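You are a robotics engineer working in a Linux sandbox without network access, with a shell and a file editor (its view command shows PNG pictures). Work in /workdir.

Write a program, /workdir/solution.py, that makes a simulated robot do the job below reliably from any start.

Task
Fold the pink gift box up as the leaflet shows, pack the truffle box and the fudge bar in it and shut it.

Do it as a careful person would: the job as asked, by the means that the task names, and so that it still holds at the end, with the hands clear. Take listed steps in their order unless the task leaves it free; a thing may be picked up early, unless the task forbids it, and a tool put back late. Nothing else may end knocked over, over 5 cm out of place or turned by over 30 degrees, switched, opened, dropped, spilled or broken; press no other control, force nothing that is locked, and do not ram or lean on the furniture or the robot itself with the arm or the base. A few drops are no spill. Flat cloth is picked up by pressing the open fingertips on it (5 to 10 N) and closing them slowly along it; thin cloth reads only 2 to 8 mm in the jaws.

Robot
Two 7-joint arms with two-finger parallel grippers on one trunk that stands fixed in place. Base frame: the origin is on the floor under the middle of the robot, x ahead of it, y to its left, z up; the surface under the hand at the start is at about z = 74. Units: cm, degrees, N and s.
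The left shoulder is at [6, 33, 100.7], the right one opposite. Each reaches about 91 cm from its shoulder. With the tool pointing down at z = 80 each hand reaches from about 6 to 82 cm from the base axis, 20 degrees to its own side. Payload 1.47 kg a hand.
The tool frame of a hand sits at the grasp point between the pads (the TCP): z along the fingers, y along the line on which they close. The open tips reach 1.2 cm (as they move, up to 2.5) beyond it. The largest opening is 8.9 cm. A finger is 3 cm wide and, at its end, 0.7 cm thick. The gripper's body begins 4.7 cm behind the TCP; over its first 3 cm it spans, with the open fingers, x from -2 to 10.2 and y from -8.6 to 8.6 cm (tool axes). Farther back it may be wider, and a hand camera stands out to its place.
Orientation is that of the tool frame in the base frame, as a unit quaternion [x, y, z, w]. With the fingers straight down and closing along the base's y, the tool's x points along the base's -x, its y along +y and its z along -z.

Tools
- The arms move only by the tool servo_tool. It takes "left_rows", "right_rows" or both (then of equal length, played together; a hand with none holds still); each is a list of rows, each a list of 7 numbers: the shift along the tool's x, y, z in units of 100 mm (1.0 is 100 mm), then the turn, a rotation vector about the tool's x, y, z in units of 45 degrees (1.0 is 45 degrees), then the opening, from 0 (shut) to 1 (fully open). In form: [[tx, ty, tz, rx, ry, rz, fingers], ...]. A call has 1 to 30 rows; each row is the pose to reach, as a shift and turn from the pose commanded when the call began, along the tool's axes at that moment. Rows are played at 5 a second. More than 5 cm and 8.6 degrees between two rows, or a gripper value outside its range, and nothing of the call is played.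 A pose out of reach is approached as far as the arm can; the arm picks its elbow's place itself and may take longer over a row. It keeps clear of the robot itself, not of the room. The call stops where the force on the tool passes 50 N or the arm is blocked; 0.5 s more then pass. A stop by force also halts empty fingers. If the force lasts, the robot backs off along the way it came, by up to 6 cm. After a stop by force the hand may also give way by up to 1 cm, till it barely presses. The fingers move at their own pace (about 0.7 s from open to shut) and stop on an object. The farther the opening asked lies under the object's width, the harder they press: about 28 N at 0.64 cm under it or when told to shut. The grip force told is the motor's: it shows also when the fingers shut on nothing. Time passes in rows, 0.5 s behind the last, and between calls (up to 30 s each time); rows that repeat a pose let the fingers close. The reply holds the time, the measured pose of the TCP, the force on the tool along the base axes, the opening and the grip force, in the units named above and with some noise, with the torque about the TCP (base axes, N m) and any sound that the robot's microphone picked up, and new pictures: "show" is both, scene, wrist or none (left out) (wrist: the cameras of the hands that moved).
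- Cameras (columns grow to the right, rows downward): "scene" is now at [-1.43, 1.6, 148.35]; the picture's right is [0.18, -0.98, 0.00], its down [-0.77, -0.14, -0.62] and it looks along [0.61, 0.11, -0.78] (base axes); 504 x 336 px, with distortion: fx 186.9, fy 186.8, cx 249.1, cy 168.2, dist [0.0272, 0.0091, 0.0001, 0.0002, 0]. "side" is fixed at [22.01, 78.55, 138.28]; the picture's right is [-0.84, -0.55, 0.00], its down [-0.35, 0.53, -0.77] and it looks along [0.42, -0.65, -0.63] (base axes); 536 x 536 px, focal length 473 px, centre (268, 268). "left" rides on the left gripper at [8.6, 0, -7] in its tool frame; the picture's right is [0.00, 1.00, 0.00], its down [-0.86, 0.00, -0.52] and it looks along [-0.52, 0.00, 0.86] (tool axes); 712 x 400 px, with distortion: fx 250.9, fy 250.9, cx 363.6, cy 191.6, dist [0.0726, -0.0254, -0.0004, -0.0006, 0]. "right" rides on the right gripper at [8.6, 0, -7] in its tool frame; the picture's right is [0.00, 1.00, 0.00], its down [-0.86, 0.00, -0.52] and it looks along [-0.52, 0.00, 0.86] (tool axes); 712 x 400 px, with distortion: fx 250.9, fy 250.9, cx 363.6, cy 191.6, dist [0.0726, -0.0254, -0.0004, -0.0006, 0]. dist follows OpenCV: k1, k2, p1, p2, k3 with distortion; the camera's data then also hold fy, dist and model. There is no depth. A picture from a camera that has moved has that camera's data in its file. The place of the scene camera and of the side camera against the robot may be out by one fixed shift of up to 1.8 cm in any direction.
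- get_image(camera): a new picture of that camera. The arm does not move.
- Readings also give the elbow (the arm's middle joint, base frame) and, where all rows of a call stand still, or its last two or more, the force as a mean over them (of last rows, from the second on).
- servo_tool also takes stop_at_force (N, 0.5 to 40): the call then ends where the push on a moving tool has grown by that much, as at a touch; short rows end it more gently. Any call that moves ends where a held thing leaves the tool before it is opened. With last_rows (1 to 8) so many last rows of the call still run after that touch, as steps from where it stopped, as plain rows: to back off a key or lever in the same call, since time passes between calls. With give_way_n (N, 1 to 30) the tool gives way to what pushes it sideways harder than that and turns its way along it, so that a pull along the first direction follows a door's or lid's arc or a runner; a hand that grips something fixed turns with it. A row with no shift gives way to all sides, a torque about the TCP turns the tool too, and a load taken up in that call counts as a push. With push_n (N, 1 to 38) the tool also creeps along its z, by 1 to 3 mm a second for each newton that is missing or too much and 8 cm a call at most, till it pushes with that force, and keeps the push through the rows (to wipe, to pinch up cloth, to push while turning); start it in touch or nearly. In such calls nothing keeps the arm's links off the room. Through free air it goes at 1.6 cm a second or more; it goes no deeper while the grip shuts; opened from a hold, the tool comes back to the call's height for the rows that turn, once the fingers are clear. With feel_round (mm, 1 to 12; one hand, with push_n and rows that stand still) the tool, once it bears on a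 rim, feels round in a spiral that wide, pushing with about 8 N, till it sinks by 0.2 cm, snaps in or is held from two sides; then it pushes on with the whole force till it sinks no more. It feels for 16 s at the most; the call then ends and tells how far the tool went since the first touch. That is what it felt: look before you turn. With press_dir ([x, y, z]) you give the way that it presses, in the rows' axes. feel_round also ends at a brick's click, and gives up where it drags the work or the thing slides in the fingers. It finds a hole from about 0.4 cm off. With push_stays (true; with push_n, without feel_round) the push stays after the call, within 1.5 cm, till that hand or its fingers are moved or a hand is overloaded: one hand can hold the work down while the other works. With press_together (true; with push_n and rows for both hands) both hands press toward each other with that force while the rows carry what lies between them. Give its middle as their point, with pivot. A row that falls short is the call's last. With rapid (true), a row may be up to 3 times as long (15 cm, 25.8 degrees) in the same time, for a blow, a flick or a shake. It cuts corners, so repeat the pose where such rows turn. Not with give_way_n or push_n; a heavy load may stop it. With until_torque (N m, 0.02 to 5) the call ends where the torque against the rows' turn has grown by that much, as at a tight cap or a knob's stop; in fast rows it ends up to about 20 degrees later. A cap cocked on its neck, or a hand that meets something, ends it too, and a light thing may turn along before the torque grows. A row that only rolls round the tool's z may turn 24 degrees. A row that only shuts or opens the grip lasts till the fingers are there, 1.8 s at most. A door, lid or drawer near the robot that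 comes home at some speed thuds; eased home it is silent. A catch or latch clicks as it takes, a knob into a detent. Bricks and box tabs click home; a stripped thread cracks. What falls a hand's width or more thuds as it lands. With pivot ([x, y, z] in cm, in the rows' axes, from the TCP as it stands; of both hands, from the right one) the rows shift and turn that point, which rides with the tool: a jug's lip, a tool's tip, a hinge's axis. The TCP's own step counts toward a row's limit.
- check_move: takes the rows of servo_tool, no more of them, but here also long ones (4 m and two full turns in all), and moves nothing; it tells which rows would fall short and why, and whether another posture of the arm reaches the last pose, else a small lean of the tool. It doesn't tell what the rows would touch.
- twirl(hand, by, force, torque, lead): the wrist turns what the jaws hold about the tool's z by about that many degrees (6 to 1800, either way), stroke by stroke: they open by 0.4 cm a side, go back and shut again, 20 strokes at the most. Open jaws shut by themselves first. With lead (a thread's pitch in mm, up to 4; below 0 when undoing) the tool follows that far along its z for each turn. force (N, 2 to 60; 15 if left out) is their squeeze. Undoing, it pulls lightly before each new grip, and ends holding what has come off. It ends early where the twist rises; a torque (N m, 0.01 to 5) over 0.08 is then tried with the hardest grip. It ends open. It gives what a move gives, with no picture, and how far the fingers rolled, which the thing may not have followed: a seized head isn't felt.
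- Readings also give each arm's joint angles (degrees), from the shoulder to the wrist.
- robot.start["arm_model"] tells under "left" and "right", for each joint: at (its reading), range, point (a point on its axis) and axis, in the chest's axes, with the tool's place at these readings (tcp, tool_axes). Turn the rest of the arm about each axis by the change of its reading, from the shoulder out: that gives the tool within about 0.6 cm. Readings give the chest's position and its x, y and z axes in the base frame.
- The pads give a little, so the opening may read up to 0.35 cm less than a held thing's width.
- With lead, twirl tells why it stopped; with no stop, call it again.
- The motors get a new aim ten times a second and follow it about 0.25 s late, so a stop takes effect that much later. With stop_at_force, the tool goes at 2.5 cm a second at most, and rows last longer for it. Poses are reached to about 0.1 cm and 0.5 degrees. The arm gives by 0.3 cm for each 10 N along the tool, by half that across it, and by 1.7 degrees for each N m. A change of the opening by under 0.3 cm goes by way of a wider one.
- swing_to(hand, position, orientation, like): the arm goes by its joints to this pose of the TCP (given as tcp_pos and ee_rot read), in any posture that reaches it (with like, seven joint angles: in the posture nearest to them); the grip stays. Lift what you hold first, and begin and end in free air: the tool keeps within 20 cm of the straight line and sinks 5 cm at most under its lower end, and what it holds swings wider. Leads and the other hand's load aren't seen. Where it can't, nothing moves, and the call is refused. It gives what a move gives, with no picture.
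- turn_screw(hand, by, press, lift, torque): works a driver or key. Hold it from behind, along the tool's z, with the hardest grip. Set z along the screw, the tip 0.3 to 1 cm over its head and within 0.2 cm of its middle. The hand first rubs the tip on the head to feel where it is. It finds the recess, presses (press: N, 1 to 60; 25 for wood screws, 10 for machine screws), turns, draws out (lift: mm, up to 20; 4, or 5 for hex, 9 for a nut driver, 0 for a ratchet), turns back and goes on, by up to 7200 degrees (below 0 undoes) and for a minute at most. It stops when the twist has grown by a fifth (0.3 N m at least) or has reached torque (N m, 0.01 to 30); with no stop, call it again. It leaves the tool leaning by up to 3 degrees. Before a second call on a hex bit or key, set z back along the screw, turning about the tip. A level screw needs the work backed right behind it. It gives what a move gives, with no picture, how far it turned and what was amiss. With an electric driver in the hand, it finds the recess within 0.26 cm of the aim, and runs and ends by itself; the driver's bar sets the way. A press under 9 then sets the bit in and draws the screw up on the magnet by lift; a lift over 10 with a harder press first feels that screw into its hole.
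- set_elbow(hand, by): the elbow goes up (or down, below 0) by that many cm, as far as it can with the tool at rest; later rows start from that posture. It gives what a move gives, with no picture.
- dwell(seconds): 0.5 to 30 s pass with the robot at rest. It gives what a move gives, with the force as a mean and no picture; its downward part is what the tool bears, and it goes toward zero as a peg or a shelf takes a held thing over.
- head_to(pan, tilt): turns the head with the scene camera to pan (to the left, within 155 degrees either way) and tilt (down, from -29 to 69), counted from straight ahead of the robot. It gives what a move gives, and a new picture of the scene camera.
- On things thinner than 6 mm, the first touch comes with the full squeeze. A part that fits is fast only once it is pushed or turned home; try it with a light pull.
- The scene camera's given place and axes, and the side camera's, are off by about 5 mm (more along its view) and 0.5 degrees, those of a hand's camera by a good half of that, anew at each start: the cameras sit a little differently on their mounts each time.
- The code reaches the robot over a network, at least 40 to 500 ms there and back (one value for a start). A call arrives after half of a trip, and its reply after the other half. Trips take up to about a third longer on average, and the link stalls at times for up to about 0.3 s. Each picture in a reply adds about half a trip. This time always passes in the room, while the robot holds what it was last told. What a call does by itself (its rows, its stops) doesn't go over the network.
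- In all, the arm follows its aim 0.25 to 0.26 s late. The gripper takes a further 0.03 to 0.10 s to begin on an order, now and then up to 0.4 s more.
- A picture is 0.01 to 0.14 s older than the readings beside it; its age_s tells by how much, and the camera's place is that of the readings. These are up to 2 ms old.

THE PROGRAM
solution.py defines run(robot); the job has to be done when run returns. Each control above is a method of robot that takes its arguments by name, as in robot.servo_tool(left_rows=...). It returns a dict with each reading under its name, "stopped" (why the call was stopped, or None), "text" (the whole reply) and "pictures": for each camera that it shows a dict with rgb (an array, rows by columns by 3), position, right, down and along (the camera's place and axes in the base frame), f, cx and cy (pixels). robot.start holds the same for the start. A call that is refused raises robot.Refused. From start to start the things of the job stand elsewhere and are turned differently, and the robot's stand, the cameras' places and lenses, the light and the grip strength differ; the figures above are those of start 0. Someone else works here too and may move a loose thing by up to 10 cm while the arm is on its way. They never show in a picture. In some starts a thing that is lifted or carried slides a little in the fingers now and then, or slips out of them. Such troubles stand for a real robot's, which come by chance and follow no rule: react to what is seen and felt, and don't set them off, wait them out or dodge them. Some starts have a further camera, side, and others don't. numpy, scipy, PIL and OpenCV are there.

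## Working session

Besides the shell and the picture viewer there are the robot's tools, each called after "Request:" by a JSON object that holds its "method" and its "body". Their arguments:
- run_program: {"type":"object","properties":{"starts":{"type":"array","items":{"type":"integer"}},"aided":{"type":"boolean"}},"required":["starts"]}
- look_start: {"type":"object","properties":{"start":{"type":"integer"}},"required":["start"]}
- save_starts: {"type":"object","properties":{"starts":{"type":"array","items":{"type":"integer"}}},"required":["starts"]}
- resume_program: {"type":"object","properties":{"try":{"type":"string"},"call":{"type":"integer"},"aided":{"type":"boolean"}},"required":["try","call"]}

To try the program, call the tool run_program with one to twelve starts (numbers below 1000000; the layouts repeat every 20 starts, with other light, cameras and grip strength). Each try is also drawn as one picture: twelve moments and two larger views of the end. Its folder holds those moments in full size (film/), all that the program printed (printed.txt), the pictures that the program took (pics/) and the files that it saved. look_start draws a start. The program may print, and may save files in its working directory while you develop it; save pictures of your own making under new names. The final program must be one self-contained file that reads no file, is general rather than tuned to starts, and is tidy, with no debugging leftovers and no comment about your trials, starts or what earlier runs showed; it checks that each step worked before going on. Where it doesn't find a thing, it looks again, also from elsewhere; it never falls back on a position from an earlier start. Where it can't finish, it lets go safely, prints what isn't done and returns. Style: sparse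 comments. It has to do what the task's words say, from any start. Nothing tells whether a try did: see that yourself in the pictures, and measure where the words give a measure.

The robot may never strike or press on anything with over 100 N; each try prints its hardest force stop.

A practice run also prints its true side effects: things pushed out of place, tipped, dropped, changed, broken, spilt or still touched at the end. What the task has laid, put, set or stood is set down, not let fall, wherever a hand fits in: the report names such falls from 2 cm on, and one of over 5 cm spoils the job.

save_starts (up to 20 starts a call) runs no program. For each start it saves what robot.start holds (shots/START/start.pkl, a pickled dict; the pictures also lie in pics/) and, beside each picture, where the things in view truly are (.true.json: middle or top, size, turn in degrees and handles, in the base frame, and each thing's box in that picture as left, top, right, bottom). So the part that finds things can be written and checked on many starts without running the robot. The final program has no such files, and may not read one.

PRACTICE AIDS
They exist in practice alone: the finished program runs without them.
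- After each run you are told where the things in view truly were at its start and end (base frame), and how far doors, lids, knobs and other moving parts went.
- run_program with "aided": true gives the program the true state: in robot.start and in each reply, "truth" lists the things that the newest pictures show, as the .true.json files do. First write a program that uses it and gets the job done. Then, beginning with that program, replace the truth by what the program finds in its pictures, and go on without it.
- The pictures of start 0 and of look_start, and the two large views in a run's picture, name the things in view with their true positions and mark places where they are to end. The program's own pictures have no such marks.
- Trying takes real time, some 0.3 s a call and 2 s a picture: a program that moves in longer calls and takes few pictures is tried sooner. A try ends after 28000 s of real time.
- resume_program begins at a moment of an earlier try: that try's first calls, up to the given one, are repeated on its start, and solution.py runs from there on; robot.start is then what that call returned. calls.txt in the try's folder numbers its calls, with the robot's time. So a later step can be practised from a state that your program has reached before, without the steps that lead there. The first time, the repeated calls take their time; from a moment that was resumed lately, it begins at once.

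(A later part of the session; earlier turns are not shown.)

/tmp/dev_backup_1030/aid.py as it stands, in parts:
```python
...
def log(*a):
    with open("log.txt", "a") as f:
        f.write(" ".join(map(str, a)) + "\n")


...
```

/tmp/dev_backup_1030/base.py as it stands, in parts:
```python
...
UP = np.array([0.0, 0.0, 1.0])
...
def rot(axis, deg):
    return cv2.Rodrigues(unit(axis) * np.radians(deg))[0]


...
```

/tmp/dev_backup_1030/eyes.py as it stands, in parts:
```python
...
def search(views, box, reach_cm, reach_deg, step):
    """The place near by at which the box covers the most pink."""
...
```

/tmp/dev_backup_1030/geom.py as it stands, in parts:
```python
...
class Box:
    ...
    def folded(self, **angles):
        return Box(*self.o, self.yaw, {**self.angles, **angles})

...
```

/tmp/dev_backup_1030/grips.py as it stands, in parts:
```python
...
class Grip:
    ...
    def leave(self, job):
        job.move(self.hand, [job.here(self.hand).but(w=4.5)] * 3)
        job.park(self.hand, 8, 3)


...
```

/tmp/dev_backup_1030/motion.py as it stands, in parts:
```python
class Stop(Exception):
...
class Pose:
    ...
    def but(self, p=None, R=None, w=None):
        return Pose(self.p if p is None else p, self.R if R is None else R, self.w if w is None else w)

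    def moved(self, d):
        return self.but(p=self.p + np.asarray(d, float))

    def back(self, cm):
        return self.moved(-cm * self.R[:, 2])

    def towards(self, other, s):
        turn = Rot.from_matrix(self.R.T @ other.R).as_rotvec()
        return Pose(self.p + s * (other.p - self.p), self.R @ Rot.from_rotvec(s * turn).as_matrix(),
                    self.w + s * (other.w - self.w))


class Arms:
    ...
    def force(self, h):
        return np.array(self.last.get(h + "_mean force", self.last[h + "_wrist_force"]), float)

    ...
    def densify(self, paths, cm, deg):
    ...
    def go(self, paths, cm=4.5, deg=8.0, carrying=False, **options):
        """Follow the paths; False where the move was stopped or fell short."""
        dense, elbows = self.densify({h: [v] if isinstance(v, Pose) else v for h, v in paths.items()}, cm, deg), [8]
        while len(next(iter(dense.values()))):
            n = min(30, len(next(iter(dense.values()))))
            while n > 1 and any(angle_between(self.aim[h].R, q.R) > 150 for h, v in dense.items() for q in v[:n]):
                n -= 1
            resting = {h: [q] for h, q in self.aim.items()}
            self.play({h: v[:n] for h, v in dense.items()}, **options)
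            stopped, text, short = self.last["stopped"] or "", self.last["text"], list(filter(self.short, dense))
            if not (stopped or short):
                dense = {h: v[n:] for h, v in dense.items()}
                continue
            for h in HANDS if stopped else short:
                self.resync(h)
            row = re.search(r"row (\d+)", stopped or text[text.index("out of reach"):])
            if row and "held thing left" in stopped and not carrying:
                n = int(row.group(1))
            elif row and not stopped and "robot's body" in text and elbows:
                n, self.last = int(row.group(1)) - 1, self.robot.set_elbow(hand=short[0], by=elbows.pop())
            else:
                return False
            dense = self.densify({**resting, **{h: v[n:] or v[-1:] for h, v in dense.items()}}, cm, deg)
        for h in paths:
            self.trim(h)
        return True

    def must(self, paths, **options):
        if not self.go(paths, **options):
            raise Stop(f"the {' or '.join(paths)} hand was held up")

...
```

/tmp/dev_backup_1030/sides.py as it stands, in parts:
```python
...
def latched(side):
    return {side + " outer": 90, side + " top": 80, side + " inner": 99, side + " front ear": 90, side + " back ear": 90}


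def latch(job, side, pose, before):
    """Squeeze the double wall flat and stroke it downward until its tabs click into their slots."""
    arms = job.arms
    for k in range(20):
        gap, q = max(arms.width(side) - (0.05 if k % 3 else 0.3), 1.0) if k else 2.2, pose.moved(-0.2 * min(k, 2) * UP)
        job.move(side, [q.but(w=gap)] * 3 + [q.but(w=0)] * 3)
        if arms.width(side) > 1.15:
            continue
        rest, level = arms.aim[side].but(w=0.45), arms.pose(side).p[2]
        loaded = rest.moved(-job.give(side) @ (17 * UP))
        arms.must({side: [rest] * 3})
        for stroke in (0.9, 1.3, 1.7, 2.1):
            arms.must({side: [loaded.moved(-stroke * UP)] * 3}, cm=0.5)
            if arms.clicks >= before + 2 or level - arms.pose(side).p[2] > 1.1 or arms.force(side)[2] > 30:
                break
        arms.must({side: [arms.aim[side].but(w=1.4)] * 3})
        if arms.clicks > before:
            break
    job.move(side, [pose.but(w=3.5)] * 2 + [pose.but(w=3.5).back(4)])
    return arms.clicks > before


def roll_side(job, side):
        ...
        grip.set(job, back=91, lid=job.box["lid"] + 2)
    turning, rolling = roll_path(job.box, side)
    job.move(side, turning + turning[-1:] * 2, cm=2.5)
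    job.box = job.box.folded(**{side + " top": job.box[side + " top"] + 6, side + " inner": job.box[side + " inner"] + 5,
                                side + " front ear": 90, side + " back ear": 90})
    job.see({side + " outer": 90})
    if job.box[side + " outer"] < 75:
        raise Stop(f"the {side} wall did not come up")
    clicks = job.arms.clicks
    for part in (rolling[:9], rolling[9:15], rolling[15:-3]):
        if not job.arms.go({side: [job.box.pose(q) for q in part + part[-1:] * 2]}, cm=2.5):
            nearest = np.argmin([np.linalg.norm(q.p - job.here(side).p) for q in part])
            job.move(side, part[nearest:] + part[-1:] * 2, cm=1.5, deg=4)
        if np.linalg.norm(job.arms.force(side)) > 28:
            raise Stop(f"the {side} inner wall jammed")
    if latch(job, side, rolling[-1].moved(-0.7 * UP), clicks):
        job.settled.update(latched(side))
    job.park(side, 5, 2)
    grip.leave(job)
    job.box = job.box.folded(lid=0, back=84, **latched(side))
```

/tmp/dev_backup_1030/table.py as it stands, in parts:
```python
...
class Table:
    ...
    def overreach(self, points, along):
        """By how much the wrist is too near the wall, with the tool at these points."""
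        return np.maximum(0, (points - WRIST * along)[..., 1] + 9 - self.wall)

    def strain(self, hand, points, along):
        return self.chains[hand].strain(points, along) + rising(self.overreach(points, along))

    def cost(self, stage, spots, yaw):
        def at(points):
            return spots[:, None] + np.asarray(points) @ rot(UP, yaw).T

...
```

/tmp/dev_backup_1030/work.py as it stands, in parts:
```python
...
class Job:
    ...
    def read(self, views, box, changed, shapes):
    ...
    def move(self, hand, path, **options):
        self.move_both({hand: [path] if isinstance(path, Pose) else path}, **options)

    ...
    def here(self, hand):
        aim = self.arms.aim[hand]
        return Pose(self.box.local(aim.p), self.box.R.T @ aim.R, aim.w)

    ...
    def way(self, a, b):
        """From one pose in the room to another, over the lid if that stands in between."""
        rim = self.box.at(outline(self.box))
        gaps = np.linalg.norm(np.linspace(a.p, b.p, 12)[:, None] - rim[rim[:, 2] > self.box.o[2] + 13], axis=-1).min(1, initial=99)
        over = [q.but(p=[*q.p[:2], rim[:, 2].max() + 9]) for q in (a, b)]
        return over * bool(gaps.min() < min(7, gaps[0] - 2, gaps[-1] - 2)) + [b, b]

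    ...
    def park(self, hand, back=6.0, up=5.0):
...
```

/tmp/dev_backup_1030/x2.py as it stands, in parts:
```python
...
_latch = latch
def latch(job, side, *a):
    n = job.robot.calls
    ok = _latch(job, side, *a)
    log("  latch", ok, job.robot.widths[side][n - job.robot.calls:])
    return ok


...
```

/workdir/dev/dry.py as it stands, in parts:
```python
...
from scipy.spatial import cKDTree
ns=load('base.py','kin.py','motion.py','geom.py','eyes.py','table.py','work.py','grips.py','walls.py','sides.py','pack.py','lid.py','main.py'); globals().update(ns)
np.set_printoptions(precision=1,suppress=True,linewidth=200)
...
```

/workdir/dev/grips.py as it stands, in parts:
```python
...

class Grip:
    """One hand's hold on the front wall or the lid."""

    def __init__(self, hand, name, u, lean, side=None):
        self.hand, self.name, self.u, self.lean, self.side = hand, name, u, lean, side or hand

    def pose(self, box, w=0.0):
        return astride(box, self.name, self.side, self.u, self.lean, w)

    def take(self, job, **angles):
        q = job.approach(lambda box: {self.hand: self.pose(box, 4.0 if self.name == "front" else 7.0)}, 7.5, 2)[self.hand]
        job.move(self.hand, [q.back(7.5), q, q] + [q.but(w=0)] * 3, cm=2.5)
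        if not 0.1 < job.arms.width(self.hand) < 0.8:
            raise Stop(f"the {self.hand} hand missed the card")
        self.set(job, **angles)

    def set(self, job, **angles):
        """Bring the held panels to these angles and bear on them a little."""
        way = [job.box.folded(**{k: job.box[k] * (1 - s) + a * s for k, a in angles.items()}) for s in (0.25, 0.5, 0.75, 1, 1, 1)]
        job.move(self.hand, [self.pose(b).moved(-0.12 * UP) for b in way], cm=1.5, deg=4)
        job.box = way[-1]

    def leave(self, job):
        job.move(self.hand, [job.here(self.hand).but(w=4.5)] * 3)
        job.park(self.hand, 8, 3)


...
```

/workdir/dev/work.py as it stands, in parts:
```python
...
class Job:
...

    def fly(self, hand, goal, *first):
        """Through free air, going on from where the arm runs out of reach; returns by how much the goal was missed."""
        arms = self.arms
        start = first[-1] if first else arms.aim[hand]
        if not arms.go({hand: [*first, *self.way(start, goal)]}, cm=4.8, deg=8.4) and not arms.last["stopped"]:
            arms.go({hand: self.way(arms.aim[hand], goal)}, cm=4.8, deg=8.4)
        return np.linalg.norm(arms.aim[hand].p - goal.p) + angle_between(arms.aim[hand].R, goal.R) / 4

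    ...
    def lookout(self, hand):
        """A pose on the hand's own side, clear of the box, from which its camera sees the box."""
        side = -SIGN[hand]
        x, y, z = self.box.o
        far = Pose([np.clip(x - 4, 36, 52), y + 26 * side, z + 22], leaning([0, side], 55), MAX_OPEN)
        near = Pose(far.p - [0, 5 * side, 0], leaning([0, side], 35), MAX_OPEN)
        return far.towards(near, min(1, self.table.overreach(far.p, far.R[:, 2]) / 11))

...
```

```bash
cd /workdir/dev; ./lf 069_start53 | tail -12 | cut -c1-260; W=400 ./lf 069_start53 | grep "\[239\]"; grep -h "from this posture" /workdir/runs/06*/log.txt | cut -c1-330 | head -20; grep -c "from this posture" /workdir/runs/06*/log.txt | grep -v ":0"; sed -n 1,200p walls.py | sed -n 1,5p; cat pack.py | sed -n 1,200p
```

```text
#6 rolling the left wall in @215 t=508 (43,27,-89)
  roll_side 96/112 w4 [227 t=533] back=90 Lo=93 moved [-0.1, 0.3] -0.4 | err 0.03 0.19 0.2 Rt-4
   ! [229] stopped in row 8 (left hand): the held thing left the tool
   ! [232] stopped in row 3 (left hand): the held thing left the tool
   ! [237] heard: click, click
   ! [239] left hand out of reach, : row 1 (row 1: the arm can't take that pose from this posture; short by 1.0 cm and 2.0 degrees)
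  >> rolling the left wall in: the left hand was held up
  attempt 542/564 w9 [247 t=576] back=86 lid=3 Lo=90 Lt=54 Li=66 moved [-0.1, -0.4] 1.1 | err 0.00 -0.06 0.4 Lt-26 Li-33 Rt-4
  >> rolling the left wall in: the left wall has sprung out and curled
  attempt 540/565 w10 [251 t=587]  | err 0.01 -0.07 0.4 Lt-26 Li-33 Rt-4
  >> rolling the left wall in: the left wall has sprung out and curled
FAILED rolling the left wall in 252
   ! [239] left hand out of reach, : row 1 (row 1: the arm can't take that pose from this posture; short by 1.0 cm and 2.0 degrees)
   ! [239] left hand out of reach, : row 1 (row 1: the arm can't take that pose from this posture; short by 1.0 cm and 2.0 degrees)
/workdir/runs/069_start53/log.txt:1


SCOOP_OPEN = 4.5
BLANK = Box(0, 0, 0, 0)
RIM = flat(np.concatenate([np.linspace(a, b, 5) for *_, shape in PANELS.values() for a, b in zip(shape, np.roll(shape, 1, 0))]))


SWEETS = {"truffle box": (15, 48, 0.2), "fudge bar": (66, 105, 0.27)}
SLAB, IN_BOX_V = 1.2, 0.55
TRAY = BLANK.folded(front=90, back=89, **latched("left"), **latched("right"))
TRAY_FOOTING = [(u, -HALF_V - 1) for u in (-HALF_U, HALF_U)]
OVER_SWEETS = Pose([52, -34, TABLE_HEIGHT + 27], leaning([0, -1], 38), MAX_OPEN)


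def wrapper(job, view, name):
    """How much each pixel has the hue of this sweet's wrapper, which glare and shade leave as it is."""
    low, high, least = SWEETS[name]
    hue = np.degrees(np.arctan2(-view.blue, view.red))
    hands = view.cover(hand_shapes(job.arms.pose(view.name)))
    return np.float32(between(hue, low, high, 6) * between(np.hypot(view.red, view.blue), least, 9, 0.1) * ~hands)


def square(reach_cm, step):
    line = np.arange(-round(reach_cm / step), round(reach_cm / step) + 1) * step
    return flat(np.stack(np.meshgrid(line, line, indexing="ij"), -1), 0)


def stamp(yaw, step):
    out = (np.abs(square(7.5, step) @ rot(UP, yaw))[..., :2] - SWEET[:2] / 2).max(-1)
    inside, ring = between(out, -9, 0, step), between(out, 0, 1.2, step)
    return np.float32(inside / inside.sum() - ring / ring.sum())


def find_sweet(job, hand, name, near, reach_cm):
    """The middle of its underside and its turn, sought at the height of near; None where it is not seen."""
    view, yaw = job.view(hand), 0.0
    evidence = wrapper(job, view, name)
    for reach_cm, step, turns in ((reach_cm, 0.5, np.arange(0, 180, 7.5)), (1.5, 0.1, np.arange(-9, 9.1, 1.5))):
        cells = near + square(reach_cm + 7.5, step) + SWEET[2] * UP
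        image = np.float32(sample(evidence, view.project(cells)) * job.table.holds(cells))
        scores = np.array([cv2.matchTemplate(image, stamp(yaw + turn, step), cv2.TM_CCORR) for turn in turns])
        best = np.unravel_index(scores.argmax(), scores.shape)
        if step < 0.5:
            best = [np.average(index, weights=np.exp((scores - scores.max()) / 0.01)) for index in np.indices(scores.shape)]
        near, yaw = near + flat(np.array(best[1:]) * step - reach_cm, 0), yaw + np.interp(best[0], range(len(turns)), turns)
    return (near, yaw) if scores.max() > 0.3 else None


def overhang(job, name, foot):
    """How far a held sweet sticks out beyond where it should. Only its far end is clear of the fingers' reflection."""
    view, along = job.view("right"), np.arange(-40, 41) / 10
    cells = np.stack(np.broadcast_arrays(np.linspace(-1.5, 1.5, 9), SWEET[0] / 2 + along[:, None], SWEET[2]), -1)
    profile = sample(wrapper(job, view, name), view.project(foot + cells @ job.box.R.T)).mean(1)
    drop = np.correlate(profile, np.sign(np.arange(10, -11, -1)) / 10, "valid")
    return along[10 + drop.argmax()] if drop.max() > 0.3 else 0.0


def look_for(job, name):
    z = job.table.z
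    looks = [("right", OVER_SWEETS), ("right", job.box.pose(Pose([12, -7, 22], leaning([0.6, -1], 28), MAX_OPEN))),
             ("right", Pose([44, -20, z + 28], leaning([-1, -0.5], 30), MAX_OPEN)), ("left", job.lookout("left"))]
    for hand, pose in looks:
        job.arms.travel(hand, pose)
        found = find_sweet(job, hand, name, pose.p * [1, 1, 0] + (z + SLAB / 2) * UP, 45)
        if found:
            return found
    raise Stop(f"the {name} is not to be seen")


def heading(v):
    return np.degrees(np.arctan2(v[1], v[0]))


def on_sweet(foot, yaw, skew=0, w=0.0):
    """Fingers astride a sweet whose underside has its middle at foot, leaning along it. Askew and leaning more, they reach farther."""
    toward, (ahead, lean) = rot(UP, yaw + skew)[:, 0], (0, 44) if skew else (0.7, 28)
    return finger_at(foot + ahead * toward + 0.25 * UP, leaning(toward, lean), SWEET[1], x=-PAD_HALF).but(w=w)


def in_box(u, height=0.0):
    return on_sweet(np.array([u, IN_BOX_V, CARD + height]), -90)


def turn_round(shoulder, a, b):
    """From one pose to another of the same lean, turning the way the wrist allows."""
    start, end = (heading(q.p - shoulder) + wrapped(heading(q.R[:, 0]) - heading(q.p - shoulder)) for q in (a, b))
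    return [a.but(p=a.p + s * (b.p - a.p), R=rot(UP, s * (end - start)) @ a.R) for s in np.linspace(0, 1, 7)]


def way_in(job, foot, yaw, u):
    """From a sweet's place, low as long as may be, over the side wall to its place in the box."""
    box, (aside, behind, _) = job.box, job.box.local(foot)
    goal, height = box.pose(in_box(u)), 3.7 if aside > 25 or behind > 12 else 8.5
    lifted = on_sweet(np.array([*foot[:2], box.o[2] + CARD + height]), yaw)
    stations = [(27, height)] * bool(behind > 5) + [(22, height), (18, 8.5)] * bool(aside > 16)
    way = [box.pose(in_box(at, z).moved([0, -4, 0])) for at, z in stations] + [box.pose(in_box(u, 8.5).moved([0, -2, 0]))]
    return turn_round(job.arms.chain["right"].shoulder, lifted, way[0]) + way + [goal]


def choose_grip(job, foot, yaw):
    """The end of the sweet that the hand leans to, and how far askew it has to come."""
    best, near_lid = (np.inf,), np.linalg.norm(foot - job.box.at([0, HALF_V, 0])) < 25
    for end, skew in product((yaw, yaw + 180), (0, 25, -25)):
        postures = [job.arms.chain["right"].posture(on_sweet(foot + height * UP, end, skew)) for height in (0, 10)]
        cost = sum(10 * miss + odd + 5 * max(0, 0.75 - q[3]) for q, miss, odd in postures)
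        best = min(best, (cost + 4 * bool(skew) + 3 * near_lid * np.sin(np.radians(end - job.box.yaw)), end, skew))
    return best[1:]


def make_room(job, pose, later):
    """Bring the box out of the way of the arm at this pose, and within its reach for the later ones."""
    liked, wrist = job.table.best_place(lid_stage(), job.box)[0], pose.back(WRIST).p
    arm = np.r_[np.linspace(pose.p, wrist, 4), np.linspace(wrist, job.arms.chain["right"].shoulder, 7)[1:4]]
    bring(job, Stage((*liked.o[:2], liked.yaw), (-70, -75, -80, -90), TRAY, [("right", q) for q in later], TRAY_FOOTING, arm))
    job.arms.travel("right", OVER_SWEETS)


def touch_down(job, pose):
    """Down to the pose or to what is in the way; returns the pose just short of that."""
    job.arms.go({"right": pose}, cm=0.25, stop_at_force=3, carrying=True)
    return pose.but(p=[*pose.p[:2], job.arms.pose("right").p[2] + 0.1])


def take_sweet(job, name, foot, yaw, skew, later):
    """Shut the right hand on the sweet; returns the sweet's place and turn as last seen."""
    arms, w = job.arms, 8.0 if skew else 6.6

    def above(*heights):
        return [on_sweet(foot + height * UP, yaw, skew, w) for height in heights]

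    first, = above(12)
    if arms.awkward("right", first) or angle_between(arms.aim["right"].R, first.R) > 100:
        arms.swing("right", first if job.box.local(foot)[0] > 25 else first.but(p=arms.aim["right"].p))
    arms.prepare("right", above(12, 0) + later)
    for height in (12, 6, 6, 6):
        arms.must({"right": above(height, height)})
        found = find_sweet(job, "right", name, foot, 13)
        if not found:
            raise Stop(f"the {name} is gone")
        shift, foot, yaw = np.linalg.norm(found[0] - foot), found[0], yaw + wrapped(2 * (found[1] - yaw)) / 2
        if shift < 1.0 and height < 12:
            break
    foot[2] = job.table.z
    arms.must({"right": above(3.5, 3.2)})
    q = touch_down(job, *above(-0.2))
    q = q.moved((-q.R[2, 2] * (reach(SWEET[1]) - reach(w)) - 0.1) * UP)
    foot[2] += q.p[2] - above(0)[0].p[2]
    if foot[2] > job.table.z + SLAB + 0.9:
        raise Stop(f"a finger came down on something by the {name}")
    arms.must({"right": [q] + [q.but(w=0)] * 4})
    if not -0.5 < arms.width("right") - SWEET[1] < (2.2 if skew else 0.5):
        raise Stop(f"the {name} was not caught")
    return foot, yaw


def let_go(job, pose):
    q = touch_down(job, pose.moved(-0.5 * UP)).but(w=max(job.arms.width("right"), SWEET[1]) + 0.9)
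    job.arms.must({"right": [q, q, q.moved(8 * UP)] + [q.but(w=7.5).moved(12 * UP)] * 2}, cm=2.5)


def turn_sweet(job, name, foot, yaw, skew):
    """A sweet that lies far off and crosswise is turned on the spot to point at the shoulder."""
    make_room(job, on_sweet(foot, yaw, skew), [])
    foot, yaw = take_sweet(job, name, foot, yaw, skew, [])
    q, turn = job.arms.aim["right"], wrapped(heading(job.arms.chain["right"].shoulder - foot) - yaw - skew)
    path = [Pose(foot + R @ (q.p - foot) + 0.4 * UP, R @ q.R, 0) for R in map(partial(rot, UP), steps(0, turn))]
    job.arms.must({"right": path + path[-1:]})
    let_go(job, path[-1].moved(-0.4 * UP))


def put_in(job, name, foot, yaw, u):
    arms = job.arms
    if np.abs(job.box.local(foot)[:2] / [HALF_U, HALF_V]).max() > 1.2:
        make_room(job, on_sweet(foot, yaw), [in_box(u), in_box(u, 8.5)])
    foot, yaw = take_sweet(job, name, foot, yaw, 0, way_in(job, foot, yaw, u))
    box, taken, (*way, goal) = job.box, arms.aim["right"], way_in(job, foot, yaw, u)
    try:
        arms.must({"right": way + way[-1:]}, cm=3, carrying=True)
        if abs(arms.width("right") - SWEET[1]) > 0.5:
            raise Stop(f"the {name} slipped out")
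        slid = overhang(job, name, box.at([u, IN_BOX_V - 2, CARD + 8.5]))
        goal = goal.moved(np.clip(np.clip(slid, -0.3, 0.3) - slid, -1.2, 2.5) * box.R[:, 1])
        if not arms.go({"right": [goal.moved(8 * UP), goal.moved(1.2 * UP)]}, cm=1.0, stop_at_force=6, carrying=True):
            raise Stop(f"the {name} did not go in")
    except Stop:
        if arms.width("right") > 2:
            arms.go({"right": way[::-1] + [taken.moved(UP)]}, cm=3)
            let_go(job, taken)
        raise
    let_go(job, goal)


def lies_inside(box, foot, yaw):
    corners = box.local(foot + np.array(list(product((-0.5, 0.5), (-0.5, 0.5), (0,)))) * SWEET @ rot(UP, yaw).T)
    return np.abs(corners[:, 0]).max() < 9.2 and -5.6 < corners[:, 1].min() and corners[:, 1].max() < 6.9


def pack(job, name):
    job.see()
    found = look_for(job, name)
    if not lies_inside(job.box, *found):
        other, (yaw, skew) = next(iter(job.packed.values()), 3.1), choose_grip(job, *found)
        if skew:
            turn_sweet(job, name, found[0], yaw, skew)
            found = look_for(job, name)
```

```bash
cd /workdir/dev; python3 - <<'EOF'
import re
def sub(f,a,b):
    s=open(f).read(); assert s.count(a)==1,(f,a,s.count(a)); open(f,'w').write(s.replace(a,b))
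sub('motion.py','''not stopped and "robot's body" in text and elbows:''','''not stopped and re.search("robot's body|this posture", text) and elbows:''')
sub('sides.py','''        if arms.clicks > before:
            break
    job.move(side, [pose.but(w=3.5)] * 2 + [pose.but(w=3.5).back(4)])
    return arms.clicks > before
''','''        if arms.clicks > before:
            break
''')
sub('sides.py','''    for part in (rolling[:9], rolling[9:15], rolling[15:-3]):
        if not job.arms.go({side: [job.box.pose(q) for q in part + part[-1:] * 2]}, cm=2.5):
            nearest = np.argmin([np.linalg.norm(q.p - job.here(side).p) for q in part])
            job.move(side, part[nearest:] + part[-1:] * 2, cm=1.5, deg=4)
        if np.linalg.norm(job.arms.force(side)) > 28:
            raise Stop(f"the {side} inner wall jammed")
    if latch(job, side, rolling[-1].moved(-0.7 * UP), clicks):
        job.settled.update(latched(side))
    job.park(side, 5, 2)
    grip.leave(job)
    job.box = job.box.folded(lid=0, back=84, **latched(side))
''','''    try:
        roll_over(job, side, rolling)
        latch(job, side, home, clicks)
    finally:
        if job.arms.clicks > clicks:
            job.settled.update(latched(side))
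            job.box = job.box.folded(**latched(side))
    job.move(side, [home.but(w=3.5)] * 2 + [home.but(w=3.5).back(4)])
    job.park(side, 5, 2)
    grip.leave(job)
    job.box = job.box.folded(lid=0, back=84)
''')
sub('sides.py','''    clicks = job.arms.clicks
    try:''','''    clicks, home = job.arms.clicks, rolling[-1].moved(-0.7 * UP)
    try:''')
sub('sides.py','''def latch(job, side, pose, before):''','''def roll_over(job, side, rolling):
    for part in (rolling[:9], rolling[9:15], rolling[15:-3]):
        if not job.arms.go({side: [job.box.pose(q) for q in part + part[-1:] * 2]}, cm=2.5):
            nearest = np.argmin([np.linalg.norm(q.p - job.here(side).p) for q in part])
            job.move(side, part[nearest:] + part[-1:] * 2, cm=1.5, deg=4)
        if np.linalg.norm(job.arms.force(side)) > 28:
            raise Stop(f"the {side} inner wall jammed")


def latch(job, side, pose, before):''')
sub('table.py','''[..., 1] + 9 - self.wall)
''','''[..., 1] + 9 - self.wall)

    def off_wall(self, pose):
        """The pose with the hand tipped up as far as it takes to keep the wrist well off the wall."""
        while pose.R[1, 2] < -0.3 and self.overreach(pose.p + [0, 1, 0], pose.R[:, 2]) > 0:
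            pose = pose.but(R=rot([1, 0, 0], 2) @ pose.R)
        return pose
''')
sub('work.py','''        arms = self.arms
        start = first[-1] if first else arms.aim[hand]
        if not arms.go({hand: [*first, *self.way(start, goal)]}, cm=4.8, deg=8.4) and not arms.last["stopped"]:
            arms.go({hand: self.way(arms.aim[hand], goal)}, cm=4.8, deg=8.4)
''','''        arms, goal = self.arms, self.table.off_wall(goal)
        for first in (first, ()):
            path = [*first, *self.way(first[-1] if first else arms.aim[hand], goal)]
            if arms.go({hand: self.off_wall(hand, path)}, cm=4.8, deg=8.4) or arms.last["stopped"]:
                break
''')
sub('work.py','''    def fly(self, hand''','''    def off_wall(self, hand, path):
        return [self.table.off_wall(q) for q in self.arms.densify({hand: path}, 4.8, 8.4)[hand]]

    def fly(self, hand''')
sub('work.py','''        return far.towards(near, min(1, self.table.overreach(far.p, far.R[:, 2]) / 11))''','''        return self.table.off_wall(far.towards(near, min(1, self.table.overreach(far.p, far.R[:, 2]) / 11)))''')
sub('grips.py' if 'class Grip' in open('grips.py').read() else 'table.py','''        job.move(self.hand, [q.back(7.5), q, q] + [q.but(w=0)] * 3, cm=2.5)''','''        way = [job.table.off_wall(job.box.pose(q.back(cm))) for cm in (7.5, 5, 2.5)]
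        job.arms.must({self.hand: way + [job.box.pose(r) for r in [q, q] + [q.but(w=0)] * 3]}, cm=2.5)''')
s=open('x2.py').read()
s=s.replace('''    ok = _latch(job, side, *a)
    log("  latch", ok, job.robot.widths[side][n - job.robot.calls:])
    return ok''','''    _latch(job, side, *a)
    log("  latch", job.arms.clicks - a[-1], job.robot.widths[side][n - job.robot.calls:])''')
open('x2.py','w').write(s)
EOF
grep -n "latch" dry.py; cat dry.py | sed -n 1,120p | cut -c1-220; cat lid.py
```

```text
116:    def latch(job,side,pose,before):
136:    ns.update(overhang=lambda *a:0.0,drag=drag,latch=latch,find_sweet=find_sweet,touch_down=touch_down,put_in=put_in,turn_sweet=turn_sweet,Judge=J,find_box=lambda *a:blank,fit=lambda v,b,*a:b,colour_cast=lambda *a:np.zeros(2),Table=lambda *a:table,print=lambda *a:r.out.append('>> '+' '.join(a)),TRIES=1)
"""kinematic dry run of the whole program; python3 dry.py [starts] [-v]"""
from tools import *
import traceback, time
from clear import load, hand_parts, clearance
from mimic import follow
from scipy.spatial import cKDTree
ns=load('base.py','kin.py','motion.py','geom.py','eyes.py','table.py','work.py','grips.py','walls.py','sides.py','pack.py','lid.py','main.py'); globals().update(ns)
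np.set_printoptions(precision=1,suppress=True,linewidth=200)
PLUMB=("call","play","go","must","move","move_both","view","<listcomp>","<module>","run","attempt","servo_tool","swing_to","note","where","check","dry","travel","swing","holding_down","__enter__","__exit__","_run","main"
def where(): return '<'.join(x.name for x in traceback.extract_stack()[::-1] if x.name not in PLUMB+('fly',))[:44]
HP={}; PREP=Arms.prepare
def hand_pts(pose):
    k=round(pose.w)
    if k not in HP: HP[k]=np.concatenate(list(hand_parts(min(k,8.9)).values()))[::3]
    return pose.p+HP[k]@pose.R.T
class Fake:
    class Refused(Exception): pass
    def __init__(s,n):
        s.start=start(n); s.T=truth(n); s.ch={h:Chain(s.start,h) for h in HANDS}; s.t=0; s.n=0; s.out=[]; s.log=[]
        s.q={h:np.radians(s.start[h+'_joint angles']) for h in HANDS}
        s.aim={h:Pose(*s.ch[h].forward(s.q[h])[:2],8.9) for h in HANDS}; s.holds={h:0.3 for h in HANDS}
        s.start={**s.start,**s.reply()}
    def reply(s,text='',stopped=None):
        r=dict(text=text,stopped=stopped,t=s.t)
        for h in HANDS:
            p,R,_,_=s.ch[h].forward(s.q[h])
            r.update({h+'_tcp_pos':p,h+'_ee_rot':Rot.from_matrix(R).as_quat(),h+'_gripper_width':max(s.aim[h].w,s.holds[h]),h+'_wrist_force':[0,0,0],h+'_joint angles':np.degrees(s.q[h])})
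        return r
    def note(s,text): s.out.append('%d %s: %s'%(s.n,where(),text))
    def links(s,h,q):
        p,R,_,P=s.ch[h].forward(q); w=p-24.7*R[:,2]
        return np.concatenate([np.linspace(P[3],w,7),np.linspace(w,p-17*R[:,2],3)]),Pose(p,R,s.aim[h].w)
    def check(s,Q,free=False):
        n=max(len(v) for v in Q.values()); near=(99,); low={}; job=s.job
        for i in list(range(0,n,2))+[n-1]:
            L={h:s.links(h,Q[h][min(i,len(Q[h])-1)] if h in Q else s.q[h]) for h in HANDS}
            H={h:hand_pts(L[h][1]) for h in HANDS}
            d=[np.linalg.norm(L['left'][0][:,None]-L['right'][0],axis=-1).min()-12]
            if np.linalg.norm(L['left'][1].p-L['right'][1].p)<45: d+=[cKDTree(H['left']).query(H['right'])[0].min()]
            d+=[np.linalg.norm(L[h][0][:,None]-H[OTHER[h]][::4],axis=-1).min()-6 for h in HANDS]
            near=min(near,(min(d),int(np.argmin(d))))
            for h in Q:
                A=L[h][0]; body=np.maximum(np.abs(A[6:]-[6,0,100.7])-[0,33,0],0)
                low[h,'body']=min(low.get((h,'body'),99),np.linalg.norm(body,axis=1).min()-18)
                P=s.ch[h].forward(Q[h][min(i,len(Q[h])-1)])[3]; low[h,'WALL']=min(low.get((h,'WALL'),99),s.wall-6.5-max(P[3:5,1].max(),A[6,1]-0.8))
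                if job.table is not None:
                    rim=job.box.at(outline(job.box)); low[h,'arm/box']=min(low.get((h,'arm/box'),99),np.linalg.norm(A[:,None]-rim,axis=-1).min()-5.5)
                    if where().startswith(('take_sweet','turn_sweet','put_in')): low[h,'hand/lid']=min(low.get((h,'hand/lid'),99),np.linalg.norm(H[h][::3,None]-rim[rim[:,2]>82],axis=-1).min())
                for name,t in s.T.items():
                    if name.startswith('pink') or 'size' not in t: continue
                    if name in SWEETS and (re.search('sweet|put_in|let_go|pack',where()) or name in job.packed): continue
                    loc=(H[h]-t['centre'])@rot(UP,t.get('yaw',0))
                    low[h,name]=min(low.get((h,name),99),np.linalg.norm(np.maximum(np.abs(loc)-np.array(t['size'])/2,0),axis=1).min()+(1.5 if re.search('sweet|put_in|let_go|pack',where()) else 0))
                if free and job.box is not None and np.linalg.norm(L[h][1].p-job.box.at(MIDDLE))<45 and (free==2 or i>=n//3):
                    q=L[h][1]; c=clearance(ns,job.box,Pose(job.box.local(q.p),job.box.R.T@q.R,q.w)); k=min(c,key=c.get)
                    if c[k]<(2.5 if free==2 else 0.7): low[h,'/'.join(k)]=min(low.get((h,'/'.join(k)),99),c[k]-(1 if free==2 else 0))
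        if near[0]<1.2: s.note('ARMS %.1f (%d)'%near)
        bad=['%s:%s %.1f'%(k[0][0],k[1],v) for k,v in low.items() if v<1.5]
        if bad: s.note('NEAR '+', '.join(bad[:3]))
    def servo_tool(s,**k):
        s.n+=1; Q={}; text=''; w=where(); free=w.startswith(('park','hover','look_for','survey','take_sweet','make_room','fly'))
        for h in HANDS:
            rows=k.get(h+'_rows')
            if not rows: continue
            assert len(rows)<=30
            a=s.aim[h]; P=[Pose(a.p+a.R@np.array(r[:3])*10,a.R@Rot.from_rotvec(np.radians(45)*np.array(r[3:6])).as_matrix(),r[6]*8.9) for r in rows]
            Q[h],M=follow(s.ch[h],s.q[h],P,sub=2); D=np.degrees(np.vstack([s.q[h],Q[h]])); step=np.abs(np.diff(D,axis=0)); o=[]
            if M.max()>0.4: o.append('miss %.1f/%.1f'%(M.max(),M[-1]))
            if step.max()>(50 if free else 25): o.append('step j%d %d'%(step.max(0).argmax()+1,step.max()))
            lim=np.minimum(np.degrees(s.ch[h].hi)-D[1:],D[1:]-np.degrees(s.ch[h].lo)).min(0)
            if lim.min()<(1 if free else 5): o.append('limit j%d'%(lim.argmin()+1))
            sig=min(np.linalg.svd(s.ch[h].forward(q)[2]*np.array([1,1,1,20,20,20])[:,None],compute_uv=False)[-1] for q in Q[h][::-2])
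            if not free and sig<1.5: o.append('sig %.1f'%sig)
            if o: s.note(h[0]+' '+' '.join(o)+' '+str(np.round(D[-1]).astype(int).tolist()))
            s.log.append((s.n,w,h,D))
            s.aim[h]=P[-1]
            if M[-1]>1.0: text+=h+' hand out of reach'; s.aim[h]=Pose(*s.ch[h].forward(Q[h][-1])[:2],P[-1].w)
        s.check(Q,free and not w.startswith('take_sweet')); s.t+=0.2*len(next(iter(Q.values())))+0.8
        for h in Q: s.q[h]=Q[h][-1]
        return s.reply(text)
    def swing_to(s,hand,position,orientation,like=None):
        s.n+=1; h=hand; goal=Pose(position,Rot.from_quat(orientation).as_matrix(),s.aim[h].w); ch=s.ch[h]
        q0=np.radians(like) if like is not None else ch.posture(goal)[0]
        q,m=follow(ch,q0,[goal]*3); q=q[-1]
        Q=np.linspace(s.q[h],q,14); P=np.array([ch.forward(x)[0] for x in Q]); a,b=P[0],P[-1]
        k=np.clip((P-a)@(b-a)/max((b-a)@(b-a),1e-6),0,1); off=np.linalg.norm(P-a-k[:,None]*(b-a),axis=1).max(); sink=min(a[2],b[2])-P[:,2].min()
        s.log.append((s.n,'SWING '+where(),h,np.degrees(Q)))
        if m[-1]>0.5: s.note('swing refused %s miss %.1f'%(h,m[-1])); raise s.Refused('no')
        if off>24: s.note('swing wide %s off %.0f sink %.0f'%(h,off,sink))
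        s.check({h:Q},2) if sink<6 else None; s.q[h]=q; s.aim[h]=goal; s.t+=3
        return s.reply()
def dry(n,verbose=False):
    r=Fake(n); job=r.job=Job(r); T=r.T
    V=[View(k,p,np.zeros(6)) for k,p in r.start['pictures'].items() if k!='side']
    blank=find_box(V,Box(0,0,74,0))
    for v in V: v.set_cast(colour_cast([v],blank))
    table=Table(V,blank,job.arms.chain)
    f=glob.glob('/workdir/runs/039_start%d/survey.pkl'%n)
    if f and n not in (1,3,6):
        d=pickle.load(open(f[0],'rb')); table.free=d['free']; table.edge=d['edge']; table.low,table.high=(distances(table.free|(GRID[...,0]<table.edge+k)) for k in (3,48))
    r.wall=table.wall
    class J:
        def __init__(s,*a): pass
        def trusts(s,b,*a): return True
        def score(s,*a): return 0
    saved=dict(ns)
    def see(job,changed={},*shapes,**k):
        job.box=job.box.folded(**changed); r.t+=1
        if 'lid' in changed and changed['lid']==90: job.box=job.box.folded(tuck=89)
        return 0
    Job.see=see; Job.view=lambda job,name:V[0]
    Job.press=lambda job,hands,force:setattr(r,'t',r.t+4)
    def drag(job,pair,way):
        saved['drag'](job,pair,way); turn=wrapped(way[-1].yaw-way[0].yaw); yaw=way[-1].yaw-np.clip(0.375*turn,-15,15)
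        job.box=Box(*(way[-1].at(MIDDLE)-rot(UP,yaw)@MIDDLE),yaw); r.out.append('   drag -> (%.0f,%.0f,%.0f)'%(*job.box.o[:2],yaw))
    def latch(job,side,pose,before):
        job.move(side,[pose.but(w=0)]*3+[pose.moved(-UP)]+[pose.but(w=3.5)]*2+[pose.but(w=3.5).back(4)]); return True
    inside={}
    def find_sweet(job,hand,name,near,reach):
        if name in inside: return inside[name]


TUCKING = [(51, 46, 3.6, 28), (53, 60, 3.6, 28), (55, 72, 3.6, 28), (56, 82, 3.6, 28), (57, 92, 3.6, 28), (58, 102, 3.6, 28),
           (60, 110, 3.6, 28), (64, 112, 3.6, 28), (69, 109, 3.4, 26), (74, 104, 2.4, 17), (79, 99, 1.4, 8)]
WINGS, NEWTONS_A_DEGREE = {"left wing", "right wing"}, 2.4
LID_SHAPES = [{"lid": lid, "tuck": tuck} for lid, tuck in product(steps(0, 82.5, 7.5), (0, 25, 50, 70))] + [{"lid": 90, "tuck": 89}]


def on_wing(box, side, lid, wing, w=0.0):
    """Fingers astride a wing's upper edge."""
    box = box.folded(lid=lid, back=np.interp(lid, [0, 15], [box["back"], 89]))
    crease = box.crease(side + " wing", (SIGN[side] * LID_U, LID_V + 8.7))
    out, up, tilt = crease.along(wing), box.crease("lid").along(lid), np.radians(17)
    return finger_at(crease.o + 3.1 * out, frame(-up * np.cos(tilt) - out * np.sin(tilt), x=-out)).but(w=w)


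def on_tuck(box, lid, tuck, w=0.0):
    """Fingers astride the tuck flap's right end."""
    crease = box.folded(lid=lid).crease("tuck", (6.0, TUCK_V))
    return finger_at(crease.at(tuck, 3.8), frame([-1, 0, 0], x=-crease.along(tuck))).but(w=w)


def beside(side, w):
    return Pose([22 * SIGN[side], -1, 17], rot([0, SIGN[side], 0], 10) @ leaning([0, -1], 5), w)


def off_wing(q, side):
    """Out from below the lid to beside the box."""
    q = q.but(w=2.4)
    clear = q.back(3.2)
    return [q, q, clear, Pose(clear.p + [7.5 * SIGN[side], 0, 1], rot([1, 0, 0], -10) @ q.R, 2.4), beside(side, 2.4)]


def backstop(box):
    """Open fingers behind the top of the back wall."""
    R = rot([0, 1, 0], -35) @ leaning([0, -1], -14)
    return finger_at(box.crease("back").at(box["back"], 4.5) + [0, CARD / 2, 0], R, 3.6, x=-PAD_HALF)


def steering(box, lid, tuck, r, lean, w=5.0):
    """The front fingertip on the tuck flap, the rear one over the lid."""
    crease = box.folded(lid=lid).crease("tuck")
    R, normal = rot([1, 0, 0], lean) @ frame(-UP, x=[-1, 0, 0]), crease.along(tuck + 90)
    sunk = max(0.0, -PAD_THICK * R[:, 1] @ normal)
    return finger_at(crease.at(tuck, r) - normal * (CARD / 2 + sunk), R, w, y=-w / 2)


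def lid_stage():
    poses = [(side, on_wing(TRAY, side, *angles)) for side in HANDS for angles in ((0, 0), (0, 98), (32, 89))]
    poses += [("right", on_wing(TRAY, "right", 56, 89)), ("right", on_tuck(TRAY, 36, 0)), ("left", backstop(TRAY))]
    return Stage((50, 14, -75), (-70, -75, -80), TRAY, poses, TRAY_FOOTING)


def wing_path(box, side):
    wing = box[side + " wing"]
    way = [(box["lid"] * s, wing) for s in (1, 0.75, 0.5, 0.25)] + [(0, a) for a in np.linspace(wing, 98, 14)]
    way += [(5, 98), (10, 98), (15, 98), (20, 98), (25, 96), (29, 92), (32, 89), (32, 89)]
    way += [(a, 89) for a in np.r_[steps(32, 56, 5), 56, 56, steps(56, 37, 5)] if side == "right"]
    return [on_wing(box, side, *angles) for angles in way]


def wings_caught(job):
    """Only caught wings keep the lid down. Pink on pink they hardly show, so one counts as out only where that is plain."""
    box, judge = job.box, Judge([job.view(name) for name in job.mounts], job.box)
    return box["lid"] > 19 and all(judge.score(box.folded(**{wing: 52}), wing) < judge.score(box, wing) + 15 for wing in WINGS)


def fold_wings(job):
    """Both wings folded in, and the lid lowered until the side walls hold them."""
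    bring(job, lid_stage())
    for h in HANDS:
        path = wing_path(job.box, h)
        job.prepare(h, path + off_wing(path[-1], h))
    first = job.approach(lambda box: {h: wing_path(box, h)[0].but(w=3) for h in HANDS}, 5, 0)
    job.move_both({h: [q.back(5), q, q] + [q.but(w=0)] * 3 for h, q in first.items()}, cm=2)
    if not all(0.1 < job.arms.width(h) < 0.8 for h in HANDS):
        raise Stop("a wing was not caught")
    left, right = (wing_path(job.box, h) for h in HANDS)
    job.move_both({"left": left, "right": right[:len(left)]})
    job.move("left", off_wing(left[-1], "left"))
    job.move("right", right[len(left):] + off_wing(right[-1], "right"))
    job.park_both()
    job.box = job.box.folded(back=90, **dict.fromkeys(WINGS, 84))
    job.settled |= WINGS
    job.see({"lid": 32})
    if not wings_caught(job):
        job.box = job.box.folded(**dict.fromkeys(WINGS, 52))
        job.settled -= WINGS
        raise Stop("the wings sprang out")


@contextmanager
def backed(job):
    """The left hand keeps the box from sliding away; the right one waits beside it."""
    for _ in range(3):
        stop = backstop(job.box)
        job.move_both({"left": [stop.moved([-19, 3, 8]), stop.moved([-3, 3, 4]), stop.moved([0, 2, 0])], "right": [job.here("right")]})
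        if job.see() < 1.5:
            break
        job.move("left", job.here("left").moved([-12, 3, 8]))
    stop = backstop(job.box)
    job.move_both({"left": [stop.moved([0, 1, 0]), stop, stop], "right": [beside("right", 4.0)]})
    yield job.box
    job.move("left", [stop.moved(d) for d in ([0, 1.5, 0], [0, 3, 8], [-19, 3, 10])])
    job.park_both()


def bend_tuck(job):
    """The tuck flap bent well over, and the lid lowered by it."""
    with backed(job) as box:
        lid, q = box["lid"], on_tuck(box, box["lid"], box["tuck"], 4.0)
        if lid + box["tuck"] > 140:
            raise Stop("the tuck flap is too low to be taken")
        job.move("right", [q.back(9), q.back(4), q, q] + [q.but(w=0)] * 3)
        if not 0.1 < job.arms.width("right") < 0.8:
            raise Stop("the tuck flap was not caught")
        way = [(a, box["tuck"]) for a in steps(lid, 37, 5)] + [(37, a) for a in np.r_[steps(box["tuck"], 95), 95, 95]]
        way += list(np.linspace(way[-1], (68, 52), 8)) + [(a, 50) for a in np.r_[68, steps(68, 52, 4)]]
        q = on_tuck(box, *way[-1], 2.0)
        job.move("right", [on_tuck(box, *angles) for angles in way] + [q, q, q.back(8), beside("right", 7)])
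    job.see({"lid": 50, "tuck": 48}, LID_SHAPES)


def shut_lid(job):
    """Steer the tuck flap in behind the front wall, then press the lid home."""
    with backed(job) as box:
        path = [steering(box, *row) for row in TUCKING]
        job.move("right", [path[0].moved(d) for d in ([18, 0, 6], [0, 0, 4], [0, 0, 1.5])] + path[:1] * 2, cm=3.5)
        job.move("right", path + path[-1:] * 2, cm=0.7)
        q = path[-1].but(w=7)
        job.move("right", [q.moved(-q.R[:, 1] * np.sign(q.R[1, 1]))] * 3 + [q.moved([0, -1, 1]), q.moved([0, -2, 6])]
                 + [q.but(w=0).moved([0, dv, 6]) for dv in (-2, -1)])
        for start, end in ((66, 92), (92, 95), (95, 97), (97, 99)):
            path = [pushing(box.crease("lid"), a, 10.0, rot([1, 0, 0], 12) @ frame(-UP, x=[-1, 0, 0])) for a in steps(start, end, 3)]
            job.move("right", path + path[-1:] * 3)
            push = job.arms.force("right")[2]
            job.lid_felt = end - push / NEWTONS_A_DEGREE
            if push > 7:
                break
        job.move("right", [path[-1].moved(z * UP) for z in (0.3, 0.6, 1, 2, 4, 8)] + [path[-1].moved([18, -2, 10])])
    job.box = job.box.folded(tuck=89)
    job.see({"lid": 90}, LID_SHAPES)


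def is_shut(box):
    """From outside, a lid that lies between the walls cannot be told more closely."""
    return box["lid"] > 80 and box["tuck"] > 75


def close_up(job):
    if is_shut(job.box):
        raise Stop("something keeps the lid from going all the way down")
    if job.box["lid"] < 19 or not WINGS <= job.settled:
        fold_wings(job)
    if not (38 < job.box["tuck"] and 44 < job.box["lid"] < 58):
        bend_tuck(job)
        if job.box["tuck"] < 38:
            raise Stop("the tuck flap did not stay bent")
    shut_lid(job)
```

```bash
cd /workdir/dev; python3 - <<'EOF'
s=open('dry.py').read()
s=s.replace("job.move(side,[pose.but(w=0)]*3+[pose.moved(-UP)]+[pose.but(w=3.5)]*2+[pose.but(w=3.5).back(4)]); return True","job.move(side,[pose.but(w=0)]*3+[pose.moved(-UP)]); job.arms.clicks+=2")
open('dry.py','w').write(s)
EOF
nproc; for n in 9 13 15 12; do (OMP_NUM_THREADS=1 python3 dry.py $n > /tmp/dry_$n.txt 2>&1 &) ; done; sleep 75; cat /tmp/dry_{9,13,15,12}.txt | cut -c1-170 | head -80
```

```text
2
== 9 edge 33 wall 84 t=643 calls 230 0(57,33,-53) 1(51,22,-13) 2(56,15,0) 3(43,32,-90) 7(53,18,-80)
   52 raise_back: r step j7 26 [49, 31, 17, 115, 112, -2, -125]
   56 raise_back: r sig 1.0 [41, 29, 26, 118, 101, -5, -115]
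   83 fold_ears: l limit j7 [-28, 8, 2, 144, 72, 43, -138]
   108 raise_sides: NEAR r:marble slab 1.0
   109 raise_sides: NEAR r:marble slab 0.9
   124 roll_side: r sig 1.3 [120, 53, -64, 112, 58, 17, 35]
   129 roll_side: NEAR r:body 0.8
   130 park<roll_side: NEAR r:body -0.3
   144 latch<roll_side: l sig 1.5 [-36, 1, 32, 158, 78, 1, -82]
== 13 edge 20 wall 78 t=633 calls 225 0(45,22,-9) 2(50,14,-0) 3(43,25,-90) 7(51,13,-75)
   44 raise_back: NEAR r:body 0.7
   48 raise_back: NEAR r:body 0.9
   50 park<park_both<raise_back: NEAR r:body 0.4
   88 set<take<raise_sides: r sig 1.3 [44, 31, 24, 116, 88, -3, -121]
   102 raise_sides: NEAR r:marble slab 1.3
   103 raise_sides: NEAR r:marble slab 1.1
   118 roll_side: r sig 1.3 [88, 34, -28, 98, 151, -23, -81]
   123 roll_side: NEAR r:body 0.8
   124 park<roll_side: NEAR r:body -0.3
== 15 edge 34 wall 69 t=654 calls 235 0(48,7,-73) 1(53,11,0) 2(57,11,0) 3(50,14,-90) 9(51,13,-75)
== 12 edge 19 wall 75 t=633 calls 227 0(43,18,8) 2(50,7,0) 3(50,14,-90) 9(51,13,-75)
   44 raise_back: NEAR r:body 0.7
   48 raise_back: NEAR r:body 0.9
   50 park<park_both<raise_back: NEAR r:body 0.4
   118 roll_side: r sig 1.1 [77, 24, -33, 111, 166, -13, -110]
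```

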